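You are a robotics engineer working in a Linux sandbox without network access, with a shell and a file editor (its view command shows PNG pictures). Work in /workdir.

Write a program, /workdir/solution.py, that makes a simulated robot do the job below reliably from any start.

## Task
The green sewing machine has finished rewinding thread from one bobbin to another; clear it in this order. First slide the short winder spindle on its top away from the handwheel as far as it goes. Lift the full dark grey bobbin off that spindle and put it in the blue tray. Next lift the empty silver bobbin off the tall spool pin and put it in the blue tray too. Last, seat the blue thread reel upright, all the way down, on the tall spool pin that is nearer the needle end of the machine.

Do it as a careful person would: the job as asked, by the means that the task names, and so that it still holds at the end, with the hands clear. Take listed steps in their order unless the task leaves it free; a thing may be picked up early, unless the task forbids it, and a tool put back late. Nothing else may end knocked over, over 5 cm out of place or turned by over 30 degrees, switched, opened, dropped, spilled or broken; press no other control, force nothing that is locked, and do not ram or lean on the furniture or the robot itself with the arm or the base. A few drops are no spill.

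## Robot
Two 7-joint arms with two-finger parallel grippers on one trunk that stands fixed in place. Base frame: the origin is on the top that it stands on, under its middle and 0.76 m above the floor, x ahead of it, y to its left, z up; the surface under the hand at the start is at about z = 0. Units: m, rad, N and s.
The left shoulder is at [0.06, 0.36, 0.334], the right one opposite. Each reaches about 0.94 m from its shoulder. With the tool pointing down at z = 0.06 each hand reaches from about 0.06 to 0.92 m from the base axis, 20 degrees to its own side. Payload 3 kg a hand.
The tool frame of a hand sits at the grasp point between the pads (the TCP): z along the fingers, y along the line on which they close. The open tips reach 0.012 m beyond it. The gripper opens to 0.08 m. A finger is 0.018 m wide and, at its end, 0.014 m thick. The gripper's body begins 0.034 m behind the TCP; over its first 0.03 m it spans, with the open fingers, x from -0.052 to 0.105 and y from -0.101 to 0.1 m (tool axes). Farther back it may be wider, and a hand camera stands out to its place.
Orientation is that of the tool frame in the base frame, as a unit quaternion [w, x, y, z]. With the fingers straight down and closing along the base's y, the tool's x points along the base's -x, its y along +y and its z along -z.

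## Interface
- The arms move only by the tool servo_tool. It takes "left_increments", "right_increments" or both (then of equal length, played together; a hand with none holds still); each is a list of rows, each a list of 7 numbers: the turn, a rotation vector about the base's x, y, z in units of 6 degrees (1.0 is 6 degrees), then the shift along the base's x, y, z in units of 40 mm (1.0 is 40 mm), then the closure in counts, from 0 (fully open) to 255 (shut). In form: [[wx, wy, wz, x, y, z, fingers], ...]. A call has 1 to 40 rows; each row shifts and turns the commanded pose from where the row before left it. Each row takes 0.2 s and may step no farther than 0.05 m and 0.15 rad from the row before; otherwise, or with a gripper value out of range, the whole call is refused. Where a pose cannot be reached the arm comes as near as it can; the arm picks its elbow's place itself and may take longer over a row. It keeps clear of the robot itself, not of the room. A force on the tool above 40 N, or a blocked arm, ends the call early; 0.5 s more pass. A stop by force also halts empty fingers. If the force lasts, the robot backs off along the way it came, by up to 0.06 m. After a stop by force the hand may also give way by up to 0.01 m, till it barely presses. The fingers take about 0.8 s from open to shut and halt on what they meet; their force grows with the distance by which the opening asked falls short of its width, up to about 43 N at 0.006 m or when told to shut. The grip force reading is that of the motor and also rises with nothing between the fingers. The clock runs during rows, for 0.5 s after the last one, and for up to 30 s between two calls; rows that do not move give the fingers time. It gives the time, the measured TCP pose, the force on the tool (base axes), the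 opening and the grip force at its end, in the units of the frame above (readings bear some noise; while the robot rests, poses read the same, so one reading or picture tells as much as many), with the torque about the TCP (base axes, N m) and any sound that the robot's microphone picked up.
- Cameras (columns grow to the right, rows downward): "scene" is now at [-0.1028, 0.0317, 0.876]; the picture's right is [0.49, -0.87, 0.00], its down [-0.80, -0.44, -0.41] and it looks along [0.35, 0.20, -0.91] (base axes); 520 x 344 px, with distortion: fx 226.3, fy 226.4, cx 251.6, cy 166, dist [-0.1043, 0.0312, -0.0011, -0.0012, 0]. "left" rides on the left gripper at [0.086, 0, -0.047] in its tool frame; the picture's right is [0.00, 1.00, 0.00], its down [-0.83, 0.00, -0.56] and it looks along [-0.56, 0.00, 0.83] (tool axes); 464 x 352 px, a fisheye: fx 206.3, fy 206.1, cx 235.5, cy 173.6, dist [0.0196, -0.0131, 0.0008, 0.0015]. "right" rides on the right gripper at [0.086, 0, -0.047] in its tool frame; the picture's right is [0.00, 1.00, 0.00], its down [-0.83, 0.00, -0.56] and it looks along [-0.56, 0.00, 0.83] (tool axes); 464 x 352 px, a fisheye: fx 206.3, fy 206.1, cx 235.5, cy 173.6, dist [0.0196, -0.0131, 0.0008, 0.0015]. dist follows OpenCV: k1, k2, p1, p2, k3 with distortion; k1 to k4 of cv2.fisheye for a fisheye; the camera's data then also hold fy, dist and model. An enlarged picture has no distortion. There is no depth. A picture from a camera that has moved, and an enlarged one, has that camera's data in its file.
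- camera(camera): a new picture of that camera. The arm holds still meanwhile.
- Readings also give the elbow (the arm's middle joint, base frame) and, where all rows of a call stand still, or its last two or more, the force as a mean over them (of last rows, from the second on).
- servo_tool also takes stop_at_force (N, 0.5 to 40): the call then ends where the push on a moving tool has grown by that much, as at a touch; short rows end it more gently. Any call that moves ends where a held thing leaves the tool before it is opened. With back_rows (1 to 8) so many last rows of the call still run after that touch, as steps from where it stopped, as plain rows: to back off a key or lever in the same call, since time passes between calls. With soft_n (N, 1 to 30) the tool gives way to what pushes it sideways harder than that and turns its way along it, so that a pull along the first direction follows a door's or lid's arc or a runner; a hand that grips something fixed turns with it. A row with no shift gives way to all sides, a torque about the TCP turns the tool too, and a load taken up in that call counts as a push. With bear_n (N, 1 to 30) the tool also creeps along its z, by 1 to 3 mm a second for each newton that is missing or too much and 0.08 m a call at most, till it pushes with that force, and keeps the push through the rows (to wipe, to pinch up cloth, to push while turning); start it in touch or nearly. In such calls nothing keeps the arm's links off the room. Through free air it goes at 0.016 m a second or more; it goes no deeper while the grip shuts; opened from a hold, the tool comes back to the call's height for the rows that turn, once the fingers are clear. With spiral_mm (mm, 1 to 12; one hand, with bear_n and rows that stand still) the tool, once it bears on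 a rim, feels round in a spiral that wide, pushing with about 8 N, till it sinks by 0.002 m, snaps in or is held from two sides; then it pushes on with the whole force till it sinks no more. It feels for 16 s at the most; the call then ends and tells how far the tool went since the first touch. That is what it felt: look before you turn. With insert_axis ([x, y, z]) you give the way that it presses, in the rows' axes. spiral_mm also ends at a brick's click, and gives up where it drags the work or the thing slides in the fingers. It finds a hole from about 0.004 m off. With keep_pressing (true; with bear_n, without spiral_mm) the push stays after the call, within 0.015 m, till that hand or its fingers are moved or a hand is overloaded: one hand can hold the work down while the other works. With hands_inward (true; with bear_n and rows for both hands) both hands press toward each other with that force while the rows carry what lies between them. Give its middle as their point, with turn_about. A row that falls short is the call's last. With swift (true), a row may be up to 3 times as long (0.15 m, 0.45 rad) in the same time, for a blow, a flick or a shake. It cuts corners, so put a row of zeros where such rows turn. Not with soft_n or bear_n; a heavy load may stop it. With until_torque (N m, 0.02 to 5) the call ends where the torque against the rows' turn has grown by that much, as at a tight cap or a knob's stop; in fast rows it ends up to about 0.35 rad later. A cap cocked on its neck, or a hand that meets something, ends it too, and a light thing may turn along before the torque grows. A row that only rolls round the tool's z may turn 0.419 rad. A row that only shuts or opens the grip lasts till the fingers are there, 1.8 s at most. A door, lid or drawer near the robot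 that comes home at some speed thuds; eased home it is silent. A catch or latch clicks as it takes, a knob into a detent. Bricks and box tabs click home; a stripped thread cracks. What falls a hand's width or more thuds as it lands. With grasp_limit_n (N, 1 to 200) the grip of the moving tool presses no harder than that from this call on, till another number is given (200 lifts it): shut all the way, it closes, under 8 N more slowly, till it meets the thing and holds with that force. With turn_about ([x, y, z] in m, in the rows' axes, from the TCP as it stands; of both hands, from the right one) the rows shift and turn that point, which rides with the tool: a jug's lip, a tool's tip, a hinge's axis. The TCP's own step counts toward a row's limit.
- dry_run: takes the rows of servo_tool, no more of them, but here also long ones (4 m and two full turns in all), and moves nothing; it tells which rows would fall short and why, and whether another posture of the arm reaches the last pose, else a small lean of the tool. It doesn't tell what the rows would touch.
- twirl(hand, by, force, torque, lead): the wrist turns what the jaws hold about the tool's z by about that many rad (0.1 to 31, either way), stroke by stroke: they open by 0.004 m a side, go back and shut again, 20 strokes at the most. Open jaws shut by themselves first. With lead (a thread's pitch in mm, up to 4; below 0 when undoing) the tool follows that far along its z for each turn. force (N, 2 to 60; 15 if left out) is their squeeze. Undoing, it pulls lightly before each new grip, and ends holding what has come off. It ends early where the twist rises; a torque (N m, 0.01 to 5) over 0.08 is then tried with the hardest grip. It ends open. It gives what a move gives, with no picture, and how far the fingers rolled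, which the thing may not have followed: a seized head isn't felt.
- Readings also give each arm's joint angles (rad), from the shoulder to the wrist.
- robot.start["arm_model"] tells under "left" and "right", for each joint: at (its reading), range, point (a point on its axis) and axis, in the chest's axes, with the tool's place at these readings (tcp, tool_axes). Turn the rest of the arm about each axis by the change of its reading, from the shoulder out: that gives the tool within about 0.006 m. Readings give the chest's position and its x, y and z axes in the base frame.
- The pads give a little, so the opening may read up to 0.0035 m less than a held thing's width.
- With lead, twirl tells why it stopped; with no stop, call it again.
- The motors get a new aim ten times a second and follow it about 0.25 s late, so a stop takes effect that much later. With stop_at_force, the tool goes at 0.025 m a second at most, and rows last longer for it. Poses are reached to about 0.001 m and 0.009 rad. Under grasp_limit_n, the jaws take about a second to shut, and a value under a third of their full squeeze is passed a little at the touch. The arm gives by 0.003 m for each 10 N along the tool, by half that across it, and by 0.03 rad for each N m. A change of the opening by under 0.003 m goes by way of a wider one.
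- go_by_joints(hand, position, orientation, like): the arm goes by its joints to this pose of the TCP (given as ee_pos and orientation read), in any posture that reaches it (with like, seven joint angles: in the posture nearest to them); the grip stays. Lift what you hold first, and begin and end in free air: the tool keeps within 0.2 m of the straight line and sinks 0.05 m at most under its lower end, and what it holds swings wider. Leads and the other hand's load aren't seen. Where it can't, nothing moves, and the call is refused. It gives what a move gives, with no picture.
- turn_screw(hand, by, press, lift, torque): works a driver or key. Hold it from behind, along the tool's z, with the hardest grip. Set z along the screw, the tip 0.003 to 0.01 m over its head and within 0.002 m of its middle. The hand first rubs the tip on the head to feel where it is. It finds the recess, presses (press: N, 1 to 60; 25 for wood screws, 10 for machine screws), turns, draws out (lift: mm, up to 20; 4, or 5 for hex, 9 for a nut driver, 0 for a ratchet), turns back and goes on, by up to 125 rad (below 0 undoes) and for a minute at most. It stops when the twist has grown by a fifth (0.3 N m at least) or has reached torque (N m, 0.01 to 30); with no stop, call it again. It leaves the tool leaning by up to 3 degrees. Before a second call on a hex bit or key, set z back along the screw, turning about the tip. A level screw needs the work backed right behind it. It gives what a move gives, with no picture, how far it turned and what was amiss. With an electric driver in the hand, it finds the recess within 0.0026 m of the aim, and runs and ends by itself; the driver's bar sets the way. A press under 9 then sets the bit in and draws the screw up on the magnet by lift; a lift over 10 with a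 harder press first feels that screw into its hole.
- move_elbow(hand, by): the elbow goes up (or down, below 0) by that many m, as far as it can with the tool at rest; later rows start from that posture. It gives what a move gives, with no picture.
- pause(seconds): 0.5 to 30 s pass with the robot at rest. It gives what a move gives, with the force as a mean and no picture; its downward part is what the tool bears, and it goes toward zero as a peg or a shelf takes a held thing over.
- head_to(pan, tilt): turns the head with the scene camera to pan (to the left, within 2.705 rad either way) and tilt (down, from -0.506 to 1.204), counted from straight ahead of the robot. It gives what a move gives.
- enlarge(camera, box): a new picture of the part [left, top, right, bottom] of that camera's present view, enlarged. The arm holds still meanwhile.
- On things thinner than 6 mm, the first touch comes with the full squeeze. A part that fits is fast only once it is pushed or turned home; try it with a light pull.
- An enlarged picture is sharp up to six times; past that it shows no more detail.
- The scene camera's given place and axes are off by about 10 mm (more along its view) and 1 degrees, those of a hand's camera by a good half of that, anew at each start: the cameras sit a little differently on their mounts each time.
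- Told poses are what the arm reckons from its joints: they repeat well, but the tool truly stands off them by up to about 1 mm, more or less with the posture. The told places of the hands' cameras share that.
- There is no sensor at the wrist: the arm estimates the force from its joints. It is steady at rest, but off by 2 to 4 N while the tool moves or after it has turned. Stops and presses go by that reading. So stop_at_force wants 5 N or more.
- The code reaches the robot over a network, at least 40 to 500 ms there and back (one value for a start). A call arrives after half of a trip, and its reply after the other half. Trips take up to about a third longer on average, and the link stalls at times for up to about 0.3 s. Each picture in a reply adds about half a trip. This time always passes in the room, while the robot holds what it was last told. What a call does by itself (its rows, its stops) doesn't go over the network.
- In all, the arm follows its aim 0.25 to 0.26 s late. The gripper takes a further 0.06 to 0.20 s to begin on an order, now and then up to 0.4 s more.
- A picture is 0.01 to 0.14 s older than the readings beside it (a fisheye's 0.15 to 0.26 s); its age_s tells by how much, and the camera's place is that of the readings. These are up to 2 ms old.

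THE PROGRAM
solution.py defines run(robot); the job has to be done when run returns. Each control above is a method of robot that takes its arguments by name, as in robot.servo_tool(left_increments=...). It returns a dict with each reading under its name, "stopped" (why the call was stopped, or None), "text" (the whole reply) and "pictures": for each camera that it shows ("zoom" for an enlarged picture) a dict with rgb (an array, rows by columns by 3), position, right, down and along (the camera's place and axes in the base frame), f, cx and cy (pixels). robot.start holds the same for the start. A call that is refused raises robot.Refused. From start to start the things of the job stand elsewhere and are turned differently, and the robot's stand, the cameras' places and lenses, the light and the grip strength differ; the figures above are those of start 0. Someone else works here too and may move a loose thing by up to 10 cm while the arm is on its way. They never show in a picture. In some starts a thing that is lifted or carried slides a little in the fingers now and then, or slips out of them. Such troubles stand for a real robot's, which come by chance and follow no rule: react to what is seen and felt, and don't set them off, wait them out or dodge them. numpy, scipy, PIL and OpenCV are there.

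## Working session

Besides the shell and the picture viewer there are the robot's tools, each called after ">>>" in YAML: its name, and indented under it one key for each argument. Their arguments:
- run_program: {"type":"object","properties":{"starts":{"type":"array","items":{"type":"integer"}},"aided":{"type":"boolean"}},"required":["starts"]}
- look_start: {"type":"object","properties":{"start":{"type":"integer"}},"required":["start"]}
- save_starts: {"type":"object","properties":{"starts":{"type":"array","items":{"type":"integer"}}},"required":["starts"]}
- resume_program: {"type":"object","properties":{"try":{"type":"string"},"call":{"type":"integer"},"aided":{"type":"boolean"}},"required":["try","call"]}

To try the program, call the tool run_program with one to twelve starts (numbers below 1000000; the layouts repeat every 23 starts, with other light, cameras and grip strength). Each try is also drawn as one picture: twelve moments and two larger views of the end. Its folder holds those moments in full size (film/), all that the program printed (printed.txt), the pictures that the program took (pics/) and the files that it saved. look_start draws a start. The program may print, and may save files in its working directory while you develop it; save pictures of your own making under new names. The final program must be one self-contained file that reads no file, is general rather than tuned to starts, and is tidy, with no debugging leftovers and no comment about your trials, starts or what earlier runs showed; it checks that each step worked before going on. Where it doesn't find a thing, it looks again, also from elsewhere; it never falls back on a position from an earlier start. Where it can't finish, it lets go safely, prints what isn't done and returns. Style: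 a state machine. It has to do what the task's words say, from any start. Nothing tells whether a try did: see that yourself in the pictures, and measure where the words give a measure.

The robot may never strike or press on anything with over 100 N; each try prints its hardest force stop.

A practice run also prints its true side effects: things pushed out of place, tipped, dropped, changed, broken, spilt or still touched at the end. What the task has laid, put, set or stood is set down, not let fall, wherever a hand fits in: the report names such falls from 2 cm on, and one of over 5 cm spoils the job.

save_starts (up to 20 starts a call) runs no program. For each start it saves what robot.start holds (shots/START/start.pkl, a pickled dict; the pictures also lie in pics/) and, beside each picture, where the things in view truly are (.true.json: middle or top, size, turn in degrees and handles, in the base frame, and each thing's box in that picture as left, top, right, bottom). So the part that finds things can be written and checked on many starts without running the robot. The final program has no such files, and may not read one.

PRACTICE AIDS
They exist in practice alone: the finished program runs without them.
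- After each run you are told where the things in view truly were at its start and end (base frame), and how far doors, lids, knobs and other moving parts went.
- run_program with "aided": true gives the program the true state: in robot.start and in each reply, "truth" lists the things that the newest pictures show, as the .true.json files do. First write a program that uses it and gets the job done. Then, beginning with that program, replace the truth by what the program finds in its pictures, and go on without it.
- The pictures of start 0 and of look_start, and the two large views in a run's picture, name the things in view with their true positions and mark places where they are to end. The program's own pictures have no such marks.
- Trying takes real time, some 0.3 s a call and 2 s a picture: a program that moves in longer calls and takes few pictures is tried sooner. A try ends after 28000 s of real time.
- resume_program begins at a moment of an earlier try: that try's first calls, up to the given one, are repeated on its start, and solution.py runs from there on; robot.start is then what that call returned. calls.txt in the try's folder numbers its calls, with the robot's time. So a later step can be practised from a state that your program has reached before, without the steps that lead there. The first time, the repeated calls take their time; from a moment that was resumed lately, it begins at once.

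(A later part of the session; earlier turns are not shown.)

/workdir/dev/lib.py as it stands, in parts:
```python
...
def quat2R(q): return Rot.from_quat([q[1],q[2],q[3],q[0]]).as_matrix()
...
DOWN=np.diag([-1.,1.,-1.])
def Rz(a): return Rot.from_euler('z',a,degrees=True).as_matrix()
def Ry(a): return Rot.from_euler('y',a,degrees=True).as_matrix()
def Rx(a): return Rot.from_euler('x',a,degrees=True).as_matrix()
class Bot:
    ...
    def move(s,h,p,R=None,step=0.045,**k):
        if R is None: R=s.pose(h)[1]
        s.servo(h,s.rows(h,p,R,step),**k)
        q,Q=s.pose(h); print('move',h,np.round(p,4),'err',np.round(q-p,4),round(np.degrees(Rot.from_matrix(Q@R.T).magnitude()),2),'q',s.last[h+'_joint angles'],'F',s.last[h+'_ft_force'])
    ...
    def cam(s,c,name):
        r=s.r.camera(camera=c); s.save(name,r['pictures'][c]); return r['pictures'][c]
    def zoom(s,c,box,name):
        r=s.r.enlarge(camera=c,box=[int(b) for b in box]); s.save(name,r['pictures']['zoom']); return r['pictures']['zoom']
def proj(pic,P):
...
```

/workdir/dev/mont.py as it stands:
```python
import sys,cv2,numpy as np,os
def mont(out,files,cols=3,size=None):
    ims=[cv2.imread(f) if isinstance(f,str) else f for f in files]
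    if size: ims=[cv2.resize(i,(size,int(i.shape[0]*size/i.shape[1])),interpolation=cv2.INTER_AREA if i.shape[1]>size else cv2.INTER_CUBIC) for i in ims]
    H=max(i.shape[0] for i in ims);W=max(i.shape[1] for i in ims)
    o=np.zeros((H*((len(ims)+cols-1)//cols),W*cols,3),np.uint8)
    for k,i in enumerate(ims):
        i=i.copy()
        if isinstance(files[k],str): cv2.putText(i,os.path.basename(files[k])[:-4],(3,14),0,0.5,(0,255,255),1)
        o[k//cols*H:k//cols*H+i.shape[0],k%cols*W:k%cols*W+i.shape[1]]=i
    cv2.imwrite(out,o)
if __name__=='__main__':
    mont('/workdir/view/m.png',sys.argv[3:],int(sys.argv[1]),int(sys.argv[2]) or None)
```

View /workdir/view/m1.png

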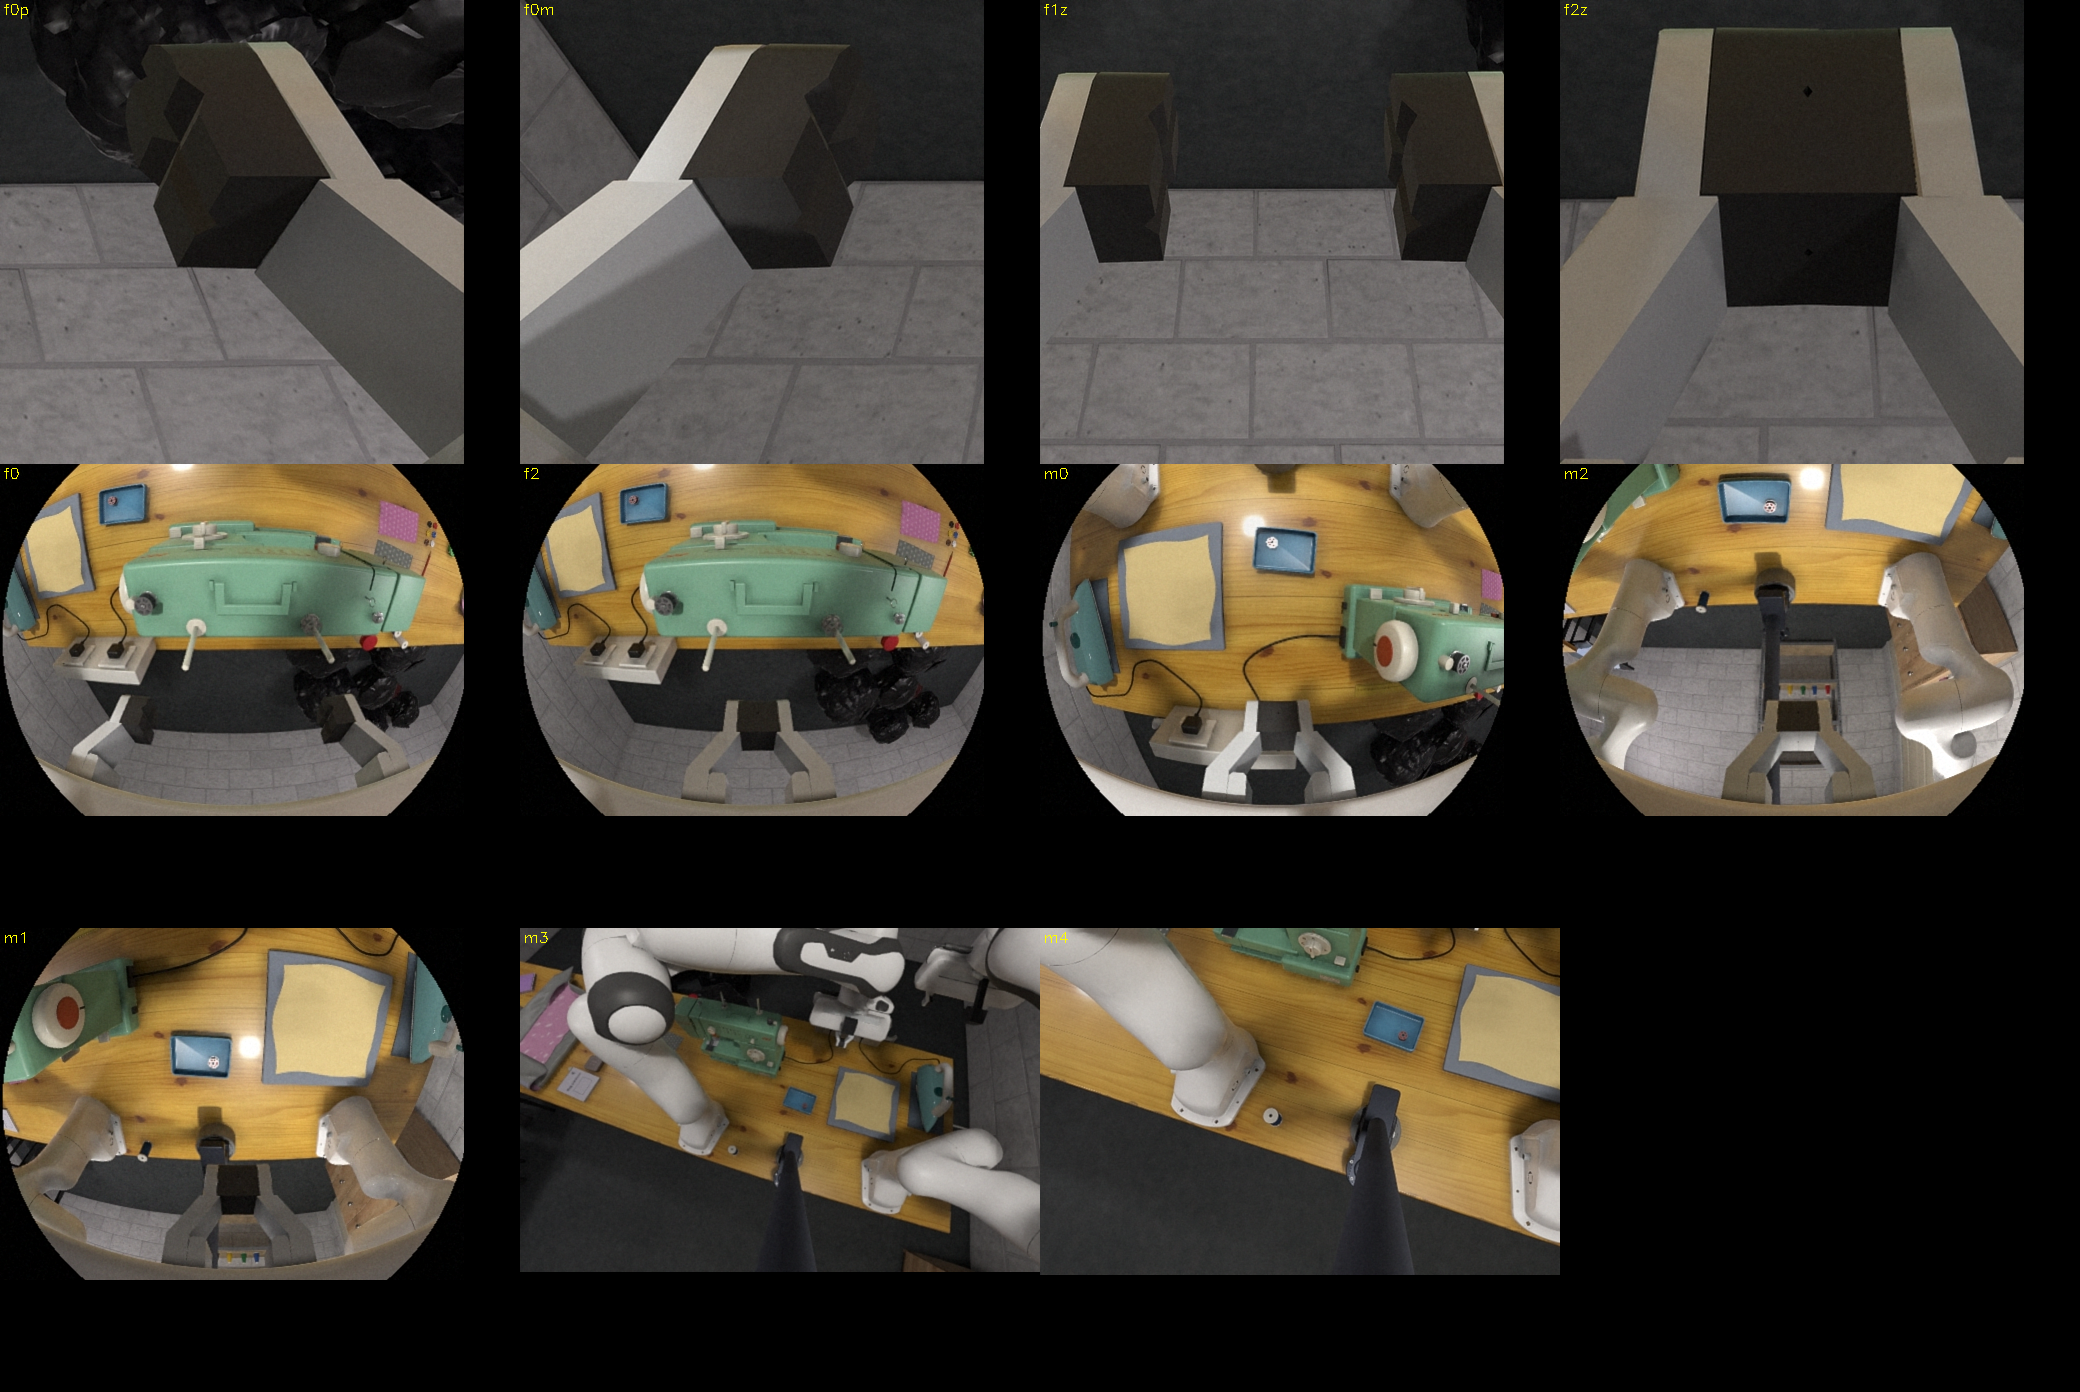

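View /workdir/view/m.png

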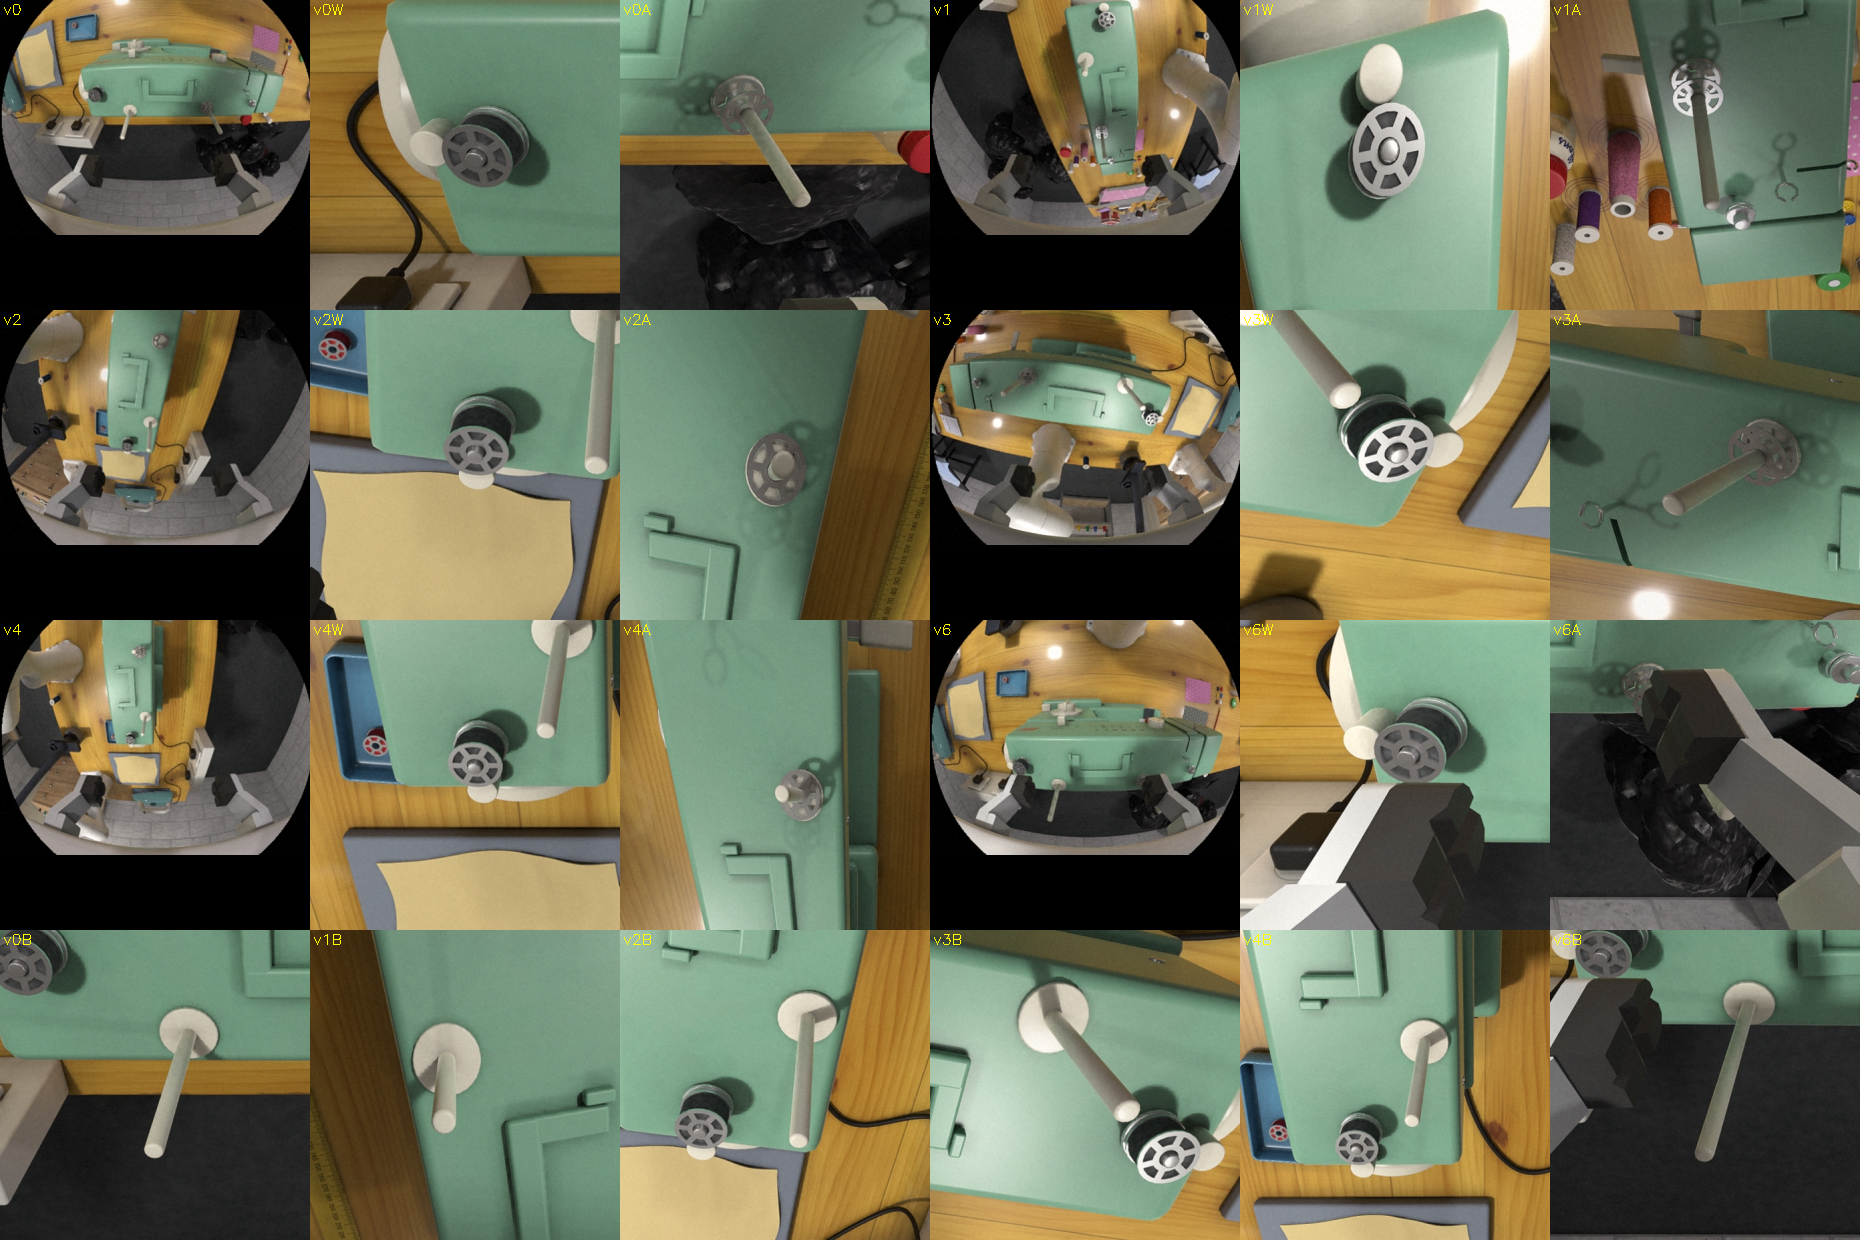

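```bash
cd /workdir; cat > dev/kin.py <<'E'
import numpy as np, pickle
from lib import *
def rot(a,t):
    x,y,z=a; K=np.array([[0,-z,y],[z,0,-x],[-y,x,0]]); return np.eye(3)+np.sin(t)*K+(1-np.cos(t))*K@K
class Chain:
    def __init__(s,start,h):
        m=start['arm_model'][h]; A=np.array(start['chest axes']).T; c=np.array(start['chest position'])
        s.at=np.array(m['at']); s.rng=np.array(m['range']); s.P=np.array(m['point'])@A.T+c; s.A=np.array(m['axis'])@A.T; s.A/=np.linalg.norm(s.A,axis=1)[:,None]
        s.tcp=A@m['tcp']+c; s.T=Rot.from_matrix(A@np.array(m['tool_axes']).T).as_matrix()
    def fk(s,q):
        R=np.eye(3);t=np.zeros(3);P=[];A=[]
        for i in range(7):
            p=R@s.P[i]+t;a=R@s.A[i];P.append(p);A.append(a)
            Q=rot(a,q[i]-s.at[i]); R=Q@R; t=Q@(t-p)+p
        return R@s.tcp+t,R@s.T,np.array(P),np.array(A)
if __name__=='__main__':
    st=pickle.load(open('/workdir/shots/0/start.pkl','rb'))
    np.set_printoptions(precision=4,suppress=True)
    for h in ('left','right'):
        c=Chain(st,h); p,R,P,A=c.fk(np.zeros(7)); print(h,p,'\n',R,'\n',P,'\n',A)
    import glob
    for f in sorted(glob.glob('/workdir/runs/004_start0/[vm][0-9].pkl')):
        pic,r=pickle.load(open(f,'rb')); c=Chain(st,'left'); p,R,P,A=c.fk(r['left_joint angles']); print(p-r['left_ee_pos'],P[3]-r['left_elbow'],np.array(r['left_ee_pos'])+quat2R(r['left_orientation'])@[.086,0,-.047]-pic['position'])
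    for s in range(5):
        st=pickle.load(open(f'/workdir/shots/{s}/start.pkl','rb'))
        for h in ('left','right'):
            pic=st['pictures'][h];R=quat2R(st[h+'_orientation']); print(s,h,R.T@(pic['position']-st[h+'_ee_pos']),R.T@pic['along'],R.T@pic['right'],pic['f'],pic['cx'],pic['cy'],pic['rgb'].shape)
        pic=st['pictures']['scene'];print(pic['f'],pic['cx'],pic['cy'],pic['dist'],pic['rgb'].shape)
E
cd dev; python3 kin.py
```

```text
left [-0.028   0.3601  1.241 ] 
 [[ 1.      0.0001 -0.    ]
 [-0.0001  1.      0.    ]
 [ 0.     -0.      1.    ]] 
 [[ 0.0599  0.3601  0.334 ]
 [ 0.0599  0.3601  0.334 ]
 [ 0.0599  0.3601  0.65  ]
 [ 0.1424  0.3601  0.6501]
 [ 0.06    0.3601  1.0341]
 [ 0.06    0.3601  1.0341]
 [-0.028   0.3601  1.141 ]] 
 [[ 0.      0.     -1.    ]
 [-0.      1.      0.    ]
 [ 0.0001 -0.     -1.    ]
 [-0.      1.      0.    ]
 [-0.      0.0001 -1.    ]
 [ 0.      1.     -0.    ]
 [ 0.     -0.     -1.    ]]
right [-0.0282 -0.3599  1.241 ] 
 [[ 1.     -0.      0.0001]
 [ 0.      1.      0.    ]
 [-0.0001 -0.      1.    ]] 
 [[ 0.0599 -0.3599  0.334 ]
 [ 0.0599 -0.3599  0.334 ]
 [ 0.0599 -0.3598  0.65  ]
 [ 0.1424 -0.3599  0.65  ]
 [ 0.0599 -0.3599  1.034 ]
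 [ 0.0599 -0.3599  1.034 ]
 [-0.0281 -0.3598  1.141 ]] 
 [[ 0.      0.      1.    ]
 [-0.0001  1.      0.    ]
 [ 0.     -0.      1.    ]
 [ 0.      1.      0.    ]
 [ 0.0001 -0.      1.    ]
 [ 0.      1.     -0.    ]
 [ 0.0001  0.      1.    ]]
[ 0.0005  0.0001 -0.0003] [-0.0002  0.0002  0.0004] [-0.0007  0.0002 -0.0002]
[0.0003 0.0002 0.001 ] [-0.0001  0.0002  0.0003] [-0.      0.0001 -0.0004]
[-0.0002 -0.0001  0.0003] [-0.0002  0.0004  0.    ] [-0.0002 -0.      0.0001]
[-0.0003 -0.0001 -0.0003] [ 0.0003  0.0001 -0.0001] [ 0.4987 -0.0681 -0.5237]
[-0.0003 -0.0001 -0.0003] [ 0.0003  0.0001 -0.0001] [ 0.4987 -0.0681 -0.5237]
[ 0.0002  0.0004 -0.    ] [ 0.0004 -0.0003 -0.0003] [-0.0006  0.0003 -0.0002]
[-0.     -0.0004  0.0006] [-0.0004  0.0002  0.0001] [-0.0008  0.0006 -0.0004]
[-0.      0.0002  0.0004] [0.0002 0.0005 0.    ] [-0.0005  0.0007 -0.0007]
[-0.      0.0003 -0.0002] [ 0.      0.0005 -0.0002] [-0.0004 -0.     -0.0003]
[-0.     -0.     -0.0003] [ 0.0001 -0.0002  0.0005] [-0.0004  0.0004 -0.0001]
[-0.0004  0.0002 -0.0002] [-0.0001  0.0004 -0.0001] [-0.0006  0.0001 -0.0003]
[ 0.0002 -0.0002  0.0001] [ 0.0004 -0.0003 -0.0003] [-0.001   0.0006 -0.0004]
0 left [ 0.0854 -0.0003 -0.0474] [-0.563   0.0018  0.8264] [ 0.0009  1.     -0.0016] 206.3 235.5 173.6 (352, 464, 3)
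0 right [ 0.0862 -0.0001 -0.047 ] [-0.5633  0.001   0.8263] [ 0.0005  1.     -0.0009] 206.3 235.5 173.6 (352, 464, 3)
226.3 251.6 166.0 [-0.1043  0.0312 -0.0011 -0.0012  0.    ] (344, 520, 3)
1 left [ 0.0861 -0.0002 -0.0476] [-0.562   0.0001  0.8272] [0.0006 1.     0.0004] 206.3 235.5 173.6 (352, 464, 3)
1 right [ 0.0859  0.0006 -0.047 ] [-0.562  -0.0003  0.8271] [0.0002 1.     0.0005] 206.3 235.5 173.6 (352, 464, 3)
247.2 251.6 166.0 [-0.1043  0.0312 -0.0011 -0.0012  0.    ] (344, 520, 3)
2 left [ 0.0854 -0.0004 -0.0472] [-0.5627  0.0015  0.8267] [ 0.0003  1.     -0.0016] 206.3 235.5 173.6 (352, 464, 3)
2 right [ 0.0862 -0.0001 -0.0476] [-0.5627 -0.0005  0.8266] [-0.0005  1.      0.0003] 206.3 235.5 173.6 (352, 464, 3)
288.1 251.6 166.0 [-0.1043  0.0312 -0.0011 -0.0012  0.    ] (344, 520, 3)
3 left [ 0.086   0.     -0.0477] [-0.5608  0.0002  0.8279] [0.0002 1.     0.    ] 206.3 235.5 173.6 (352, 464, 3)
3 right [ 0.0857  0.0004 -0.0471] [-0.5615  0.0003  0.8275] [ 0.0002  1.     -0.0003] 206.3 235.5 173.6 (352, 464, 3)
301.1 251.6 166.0 [-0.1043  0.0312 -0.0011 -0.0012  0.    ] (344, 520, 3)
4 left [ 0.0854 -0.     -0.0477] [-0.5615  0.0001  0.8274] [ 0.0001  1.     -0.0001] 206.3 235.5 173.6 (352, 464, 3)
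4 right [ 0.0858 -0.0005 -0.0474] [-0.5615 -0.0009  0.8274] [-0.0014  1.      0.0001] 206.3 235.5 173.6 (352, 464, 3)
285.1 251.6 166.0 [-0.1043  0.0312 -0.0011 -0.0012  0.    ] (344, 520, 3)
```

```bash
cd /workdir/dev; cat > sph.py <<'E'
from kin import *
# link, place at zero joint angles relative to the shoulder, radius
LINKS=[(1,0,-.075,0,.058),(1,0,-.03,0,.058),(1,0,-.03,-.07,.06),(1,0,0,-.12,.06),(1,0,0,-.17,.06),
(2,0,.03,0,.058),(2,0,.075,0,.058),(2,0,.04,.07,.06),(2,0,0,.12,.06),(2,0,0,.17,.06),
(3,0,0,.216,.06),(3,.02,.01,.256,.06),(3,.0825,.06,.316,.055),(3,.0825,.02,.316,.055),
(4,.0825,-.02,.316,.055),(4,.0825,-.06,.316,.055),(4,.01,-.01,.376,.058),(4,0,0,.411,.058),
(5,0,0,.48,.058),(5,0,.04,.52,.045),(5,0,.075,.56,.035),(5,0,.085,.6,.035),(5,0,.09,.645,.04),(5,0,.08,.7,.052),(5,0,.04,.7,.052),
(6,0,-.005,.7,.052),(6,-.045,0,.69,.052),(6,-.088,0,.665,.048),(6,-.088,0,.715,.048),
(7,-.088,0,.77,.048)]
def spheres(c,q):
    out=[];p0,R0,P0,A0=c.fk(np.zeros(7))
    R=np.eye(3);t=np.zeros(3)
    for i in range(7):
        Q=rot(R@A0[i],q[i]);p=R@P0[i]+t;R=Q@R;t=Q@(t-p)+p
        for l,x,y,z,r in LINKS:
            if l==i+1: out.append(np.r_[R@(P0[0]+[x,y,z])+t,r])
    return np.array(out)
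def draw(pic,S,col,k=2,im=None):
    if im is None: im=cv2.resize(pic['rgb'][:,:,::-1],None,fx=k,fy=k)
    for s in S:
        d=s[:3]-pic['position'];n=d/np.linalg.norm(d)
        if n@pic['along']<0.45: continue
        a=np.cross(n,[0,0,1.]);a/=np.linalg.norm(a);b=np.cross(n,a);t=np.linspace(0,6.283,40)[:,None]
        uv=proj(pic,s[:3]+s[3]*(np.cos(t)*a+np.sin(t)*b));cv2.polylines(im,[np.int32((uv+.5)*k)],True,col,1)
    return im
if __name__=='__main__':
    st=pickle.load(open('/workdir/shots/0/start.pkl','rb'));ims=[]
    for f in ('003_start0/r_side','004_start0/m3','004_start0/m2','003_start0/r_grip'):
        pic,r=pickle.load(open(f'/workdir/runs/{f}.pkl','rb'))
        if f.endswith('m3'): pass
        im=None
        for h in ('left','right'):
            im=draw(pic,spheres(Chain(st,h),r[h+'_joint angles']),(0,0,255),im=im)
        ims.append(im)
    from mont import mont
    mont('/workdir/view/m.png',ims,2)
E
python3 sph.py
```

```text
(no output)
```

View /workdir/view/m.png

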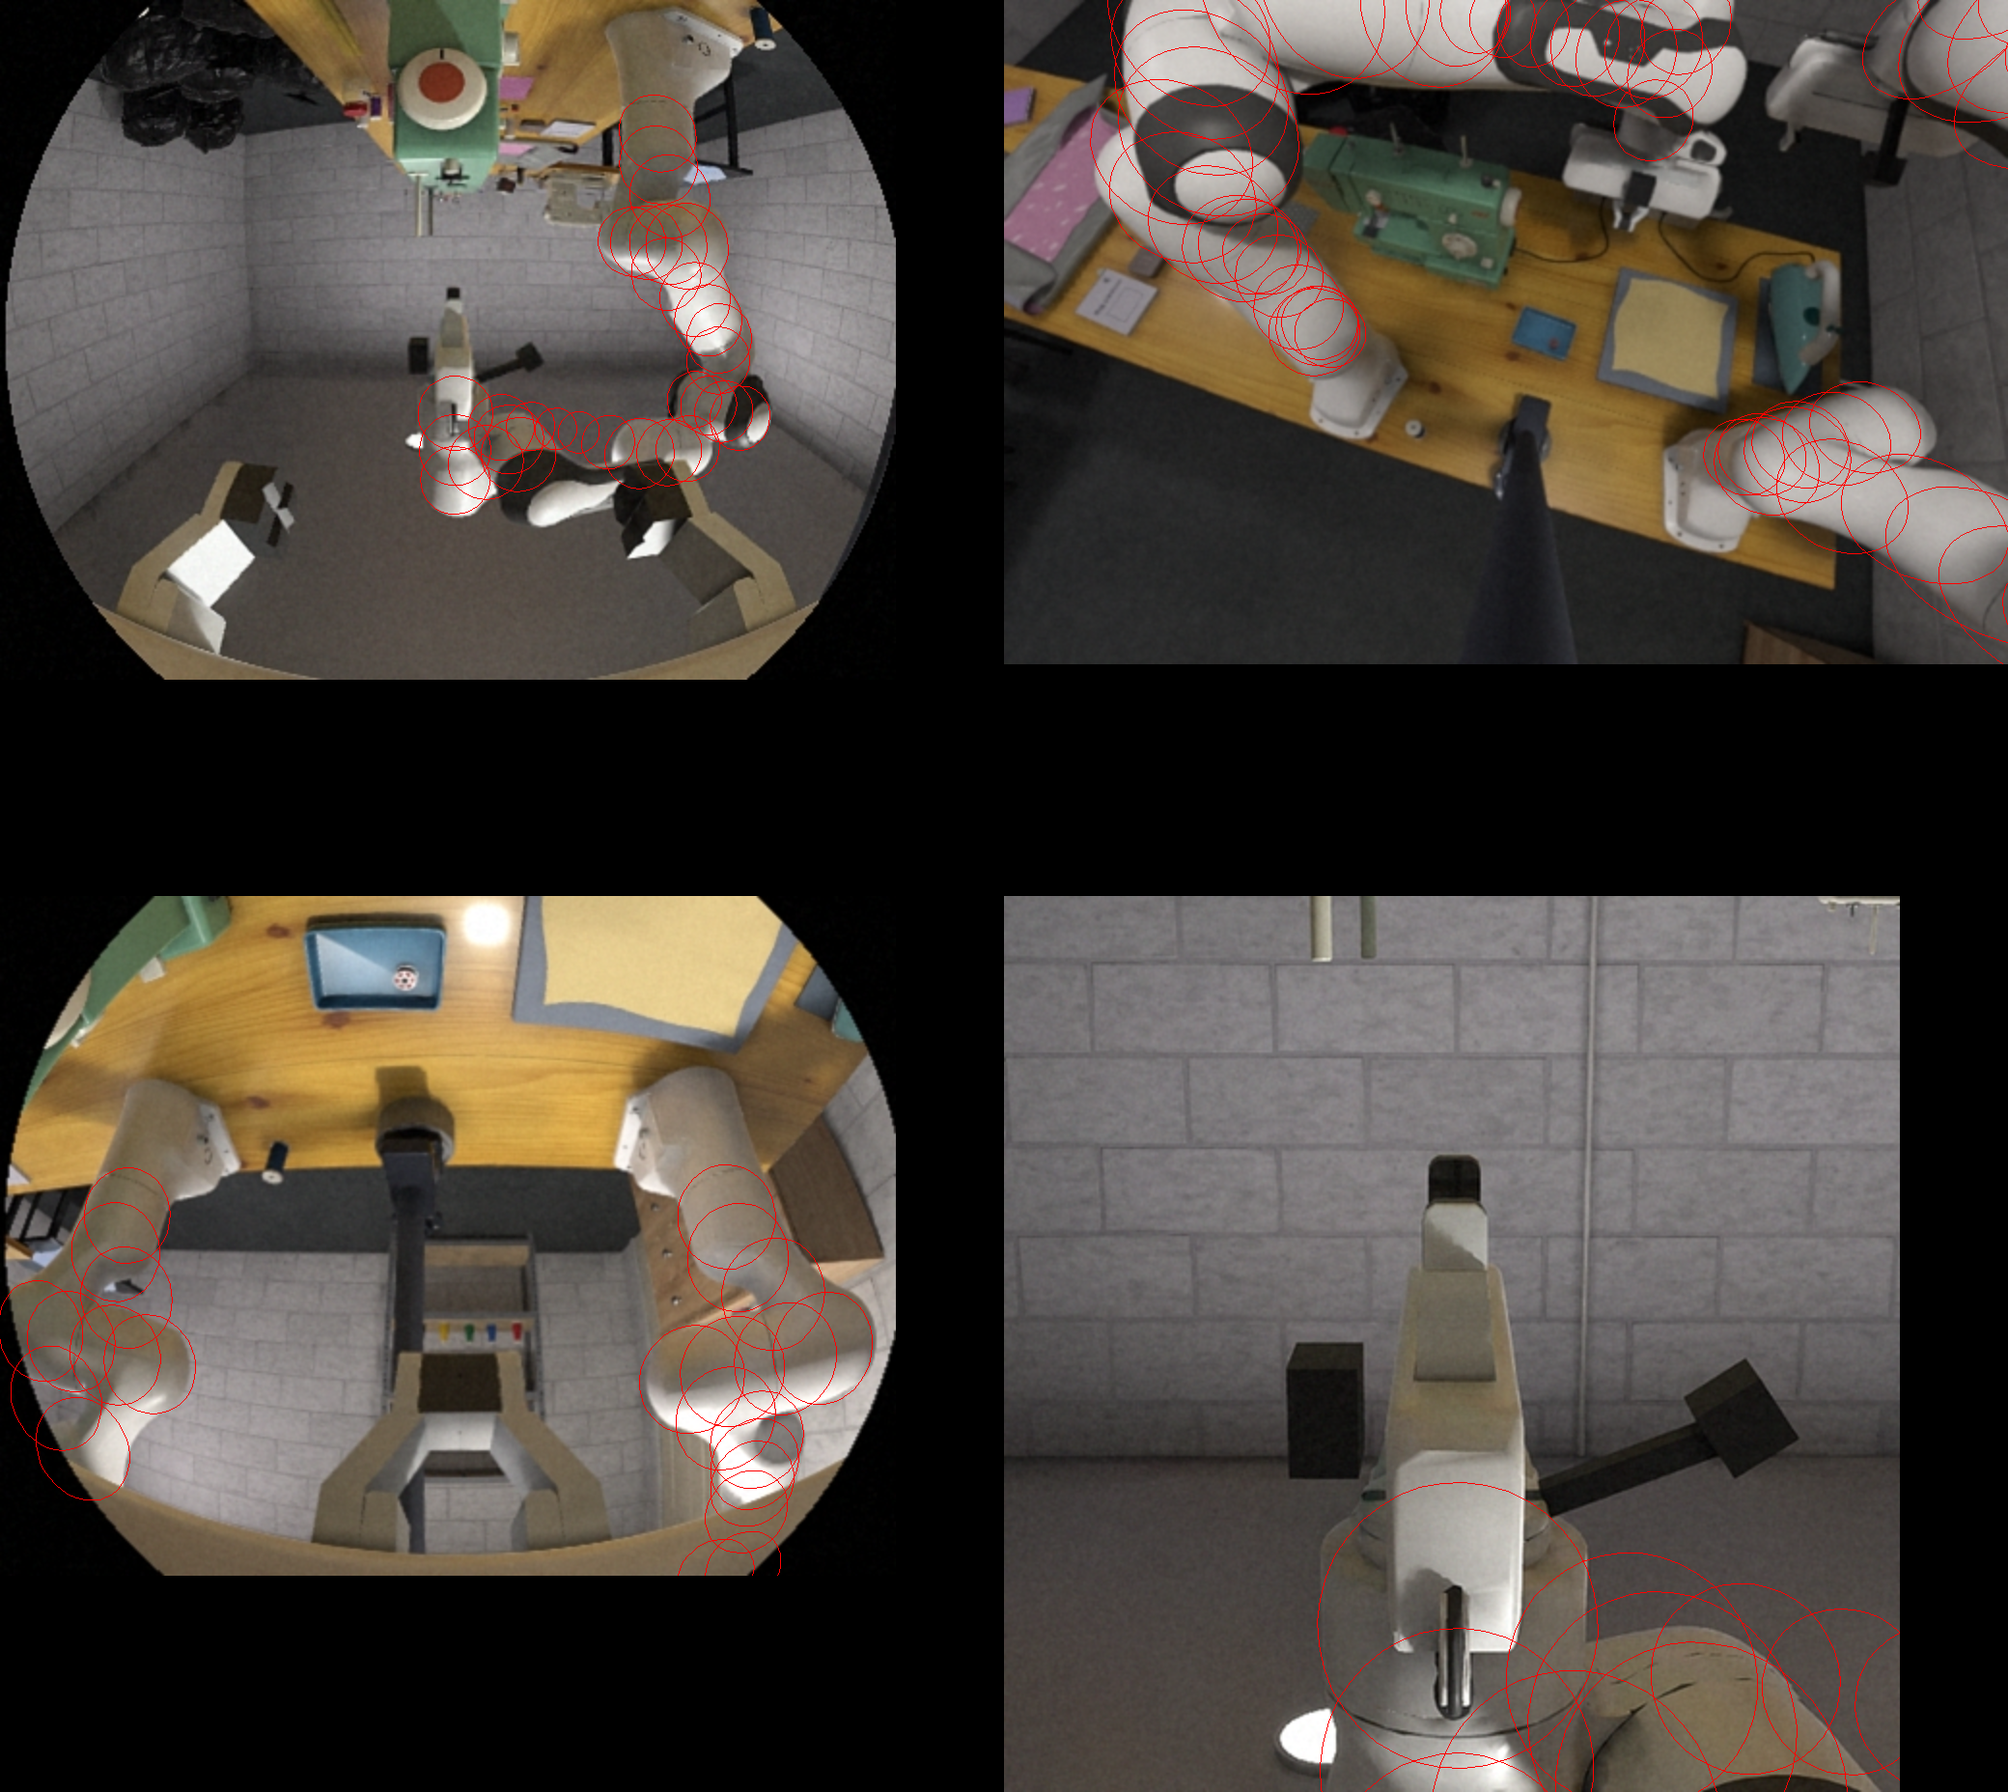

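```bash
cd /workdir/dev; cat > e3.py <<'E'
def run(robot):
    b=Bot(robot)
    def z(c,P,half,name,pic):
        u,v=proj(pic,P)[0]; 
        try: return b.zoom(c,[max(0,u-half),max(0,v-half),min(463,u+half),min(351,v+half)],name)
        except robot.Refused as e: print(name,e)
    b.move('right',[.36,-.35,.50],DOWN)
    b.move('left',[.36,.05,.50],Rz(-90)@DOWN)
    b.move('left',[.28,.03,.30],Ry(35)@Rz(-180)@DOWN)
    pic=b.cam('left','m0');z('left',[-.05,0,.15],90,'m0z',pic);z('left',[-.037,.205,.03],39,'m0r',pic)
    b.move('left',[.28,-.05,.40],Rz(-90)@DOWN)
    b.move('left',[.25,-.12,.25],Rx(35)@Rz(90)@DOWN@Rz(180)@Rz(0))
    pic=b.cam('left','m1')
    b.move('left',[.30,.05,.45],Rz(-90)@DOWN)
    b.move('left',[.36,.36,.55],DOWN)
    b.move('right',[.15,-.12,.35],Rz(90)@DOWN)
    b.move('right',[.15,-.12,.2],Rx(25)@Rz(90)@DOWN)
    pic=b.cam('right','m2');z('right',[-.05,0,.12],90,'m2z',pic);z('right',[.33,.2,.14],90,'m2m',pic);z('right',[.23,.02,0],45,'m2t',pic);z('right',[-.037,.205,.03],39,'m2r',pic)
    b.move('right',[.25,-.0,.12],Rz(90)@DOWN)
    pic=b.cam('right','m3');z('right',[.23,.02,0],70,'m3t',pic)
    b.move('right',[.35,-.1,.3],Rx(25)@Rz(90)@DOWN)
    pic=b.cam('right','m4');z('right',[.36,.15,.17],100,'m4m',pic)
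E
cat lib.py e3.py > ../solution.py
```

```text
(no output)
```

>>> run_program:
  starts: [0]

```text
start 0: the program ran to its end; ended at 30 s after 24 calls; force stops 0; side effects: none; picture: runs/005_start0/film.png
truly, at the start (base frame, m): bobbin middle [0.362, 0.179, 0.287], turned 0.0 degrees; blue bobbin tray top [0.23, 0.02, 0.003], turned 85.0 degrees; empty bobbin middle [0.39, 0.352, 0.285], turned 0.0 degrees; thread reel middle [-0.037, 0.205, 0.028], turned 20.0 degrees; green sewing machine left spool pin top [0.39, 0.352, 0.279], turned -90.0 degrees; green sewing machine carry grip middle [0.368, 0.288, 0.28], turned to -0.0 degrees (shut 0.0, open 90.0); green sewing machine handwheel middle [0.37, 0.137, 0.218], turned to -0.0 degrees (shut 0.0, open 360.0); green sewing machine tension dial middle [0.315, 0.383, 0.228], turned to 60.0 degrees (shut 0.0, open 180.0); green sewing machine stitch length slider middle [0.314, 0.229, 0.223], slid to 0.022 (shut 0.0, open 0.033)
truly, at the end (base frame, m): green sewing machine bobbin winder middle [0.362, 0.179, 0.278], slid to 0.011 (shut 0.0, open 0.011); bobbin middle [0.362, 0.179, 0.287], turned 0.0 degrees; blue bobbin tray top [0.23, 0.02, 0.003], turned 85.0 degrees; empty bobbin middle [0.39, 0.352, 0.285], turned 0.0 degrees; thread reel middle [-0.037, 0.205, 0.028], turned 20.0 degrees; green sewing machine left spool pin top [0.39, 0.352, 0.279], turned -90.0 degrees; green sewing machine handwheel middle [0.37, 0.137, 0.218], turned to -0.0 degrees (shut 0.0, open 360.0); green sewing machine winder shaft middle [0.362, 0.179, 0.283], turned to 0.0 degrees (shut 0.0, open 360.0); green sewing machine carry grip middle [0.368, 0.288, 0.28], turned to -0.0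 degrees (shut 0.0, open 90.0); green sewing machine plug middle [0.578, -0.03, 0.1], turned -90.0 degrees; iron plug middle [0.578, -0.17, 0.1], turned -90.0 degrees; cotton cloth middle [0.304, -0.236, 0.017], its own corners [[0.191, -0.353, 0.017], [0.407, -0.352, 0.017], [0.408, -0.132, 0.017], [0.192, -0.133, 0.017]], 100% lying open; green machine cord middle [0.467, 0.0, 0.015]; green sewing machine tension dial middle [0.315, 0.383, 0.228], turned to 60.0 degrees (shut 0.0, open 180.0); pressing board middle [0.3, -0.24, 0.008], turned 0.0 degrees; bobbin middle [0.215, -0.005, 0.01], turned 0.0 degrees
truly, parts that move: green sewing machine carry grip turns from 0 (shut) to 90 (open) degrees: -0 at the start, -0 to -0 on the way, -0 at the end; green sewing machine handwheel turns from 0 (shut) to 360 (open) degrees: -0 at the start, -0 to -0 on the way, -0 at the end; green sewing machine tension dial turns from 0 (shut) to 180 (open) degrees: 60 at the start, 60 to 60 on the way, 60 at the end; green sewing machine stitch length slider slides from 0 (shut) to 33 (open) mm: 22 at the start, 22 to 22 on the way, 22 at the end; iron heat dial turns from 0 (shut) to 270 (open) degrees: 0 at the start, 0 to 0 on the way, 0 at the end; green sewing machine stitch dial turns from 0 (shut) to 250 (open) degrees: 0 at the start, 0 to 0 on the way, 0 at the end; green sewing machine reverse lever slides from 0 (shut) to 12 (open) mm: -0 at the start, -0 to -0 on the way, -0 at the end; green sewing machine power switch slides from 0 (shut) to 8 (open) mm: 0 at the start, 0 to 0 on the way, 0 at the end
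move right [ 0.36 -0.35  0.5 ] err [-0.0005 -0.0003  0.0002] 0.26 q [0.527, -0.857, -0.302, 2.334, -0.223, 1.639, 0.311] F [0.3, 0.9, -1.5]
move left [0.36 0.05 0.5 ] err [-0.0002 -0.0008 -0.0006] 0.36 q [0.593, -0.4, 0.169, 2.051, 0.063, 1.491, -0.831] F [0.0, 0.5, 1.0]
move left [0.28 0.03 0.3 ] err [0.001  0.0007 0.0007] 0.32 q [0.88, -0.157, -0.098, 2.327, 0.41, 1.445, -2.51] F [1.0, 3.8, 1.5]
move left [ 0.28 -0.05  0.4 ] err [ 0.      0.0002 -0.0002] 0.44 q [0.709, -0.311, 0.332, 2.211, 0.106, 1.227, -0.574] F [0.7, 0.9, 1.7]
move left [ 0.25 -0.12  0.25] err [-0.0004 -0.0004  0.0002] 0.5 q [0.841, 0.396, 0.485, 1.766, -0.311, 1.641, -0.147] F [1.2, 1.3, 3.2]
move left [0.3  0.05 0.45] err [-0.0001  0.001   0.0008] 0.72 q [0.684, -0.543, 0.175, 2.292, 0.103, 1.386, -0.752] F [-0.4, 1.0, 1.8]
move left [0.36 0.36 0.55] err [-0.0002 -0.0002 -0.0001] 0.2 q [0.094, -0.756, -0.054, 2.182, -0.037, 1.716, 0.047] F [0.2, -0.7, 0.6]
move right [ 0.15 -0.12  0.35] err [-0.0004  0.0006 -0.0004] 0.49 q [1.25, -1.014, -0.026, 2.833, -0.028, 1.318, -0.333] F [1.4, -5.0, -3.5]
move right [ 0.15 -0.12  0.2 ] err [0.0008 0.0009 0.0715] 12.01 q [0.178, -1.723, 0.916, 3.03, 1.154, 1.726, -1.265] F [1.8, -3.6, -4.9]
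move right [ 0.25 -0.    0.12] err [-0.0334 -0.039   0.0487] 4.13 q [-0.164, -1.302, 1.421, 2.768, 1.405, 1.361, -1.372] F [1.1, -3.8, -2.2]
move right [ 0.35 -0.1   0.3 ] err [ 0.0009 -0.0003  0.0009] 0.24 q [-0.541, -1.091, 0.981, 2.69, 1.283, 1.457, -1.799] F [0.3, -3.1, -5.6]
```

```bash
cd /workdir/runs/005_start0; python3 ../../dev/mont.py 4 0 m0.png m0z.png m0r.png m1.png m2.png m2z.png m2m.png m2t.png m2r.png m3t.png m4.png m4m.png
```

```text
(no output)
```

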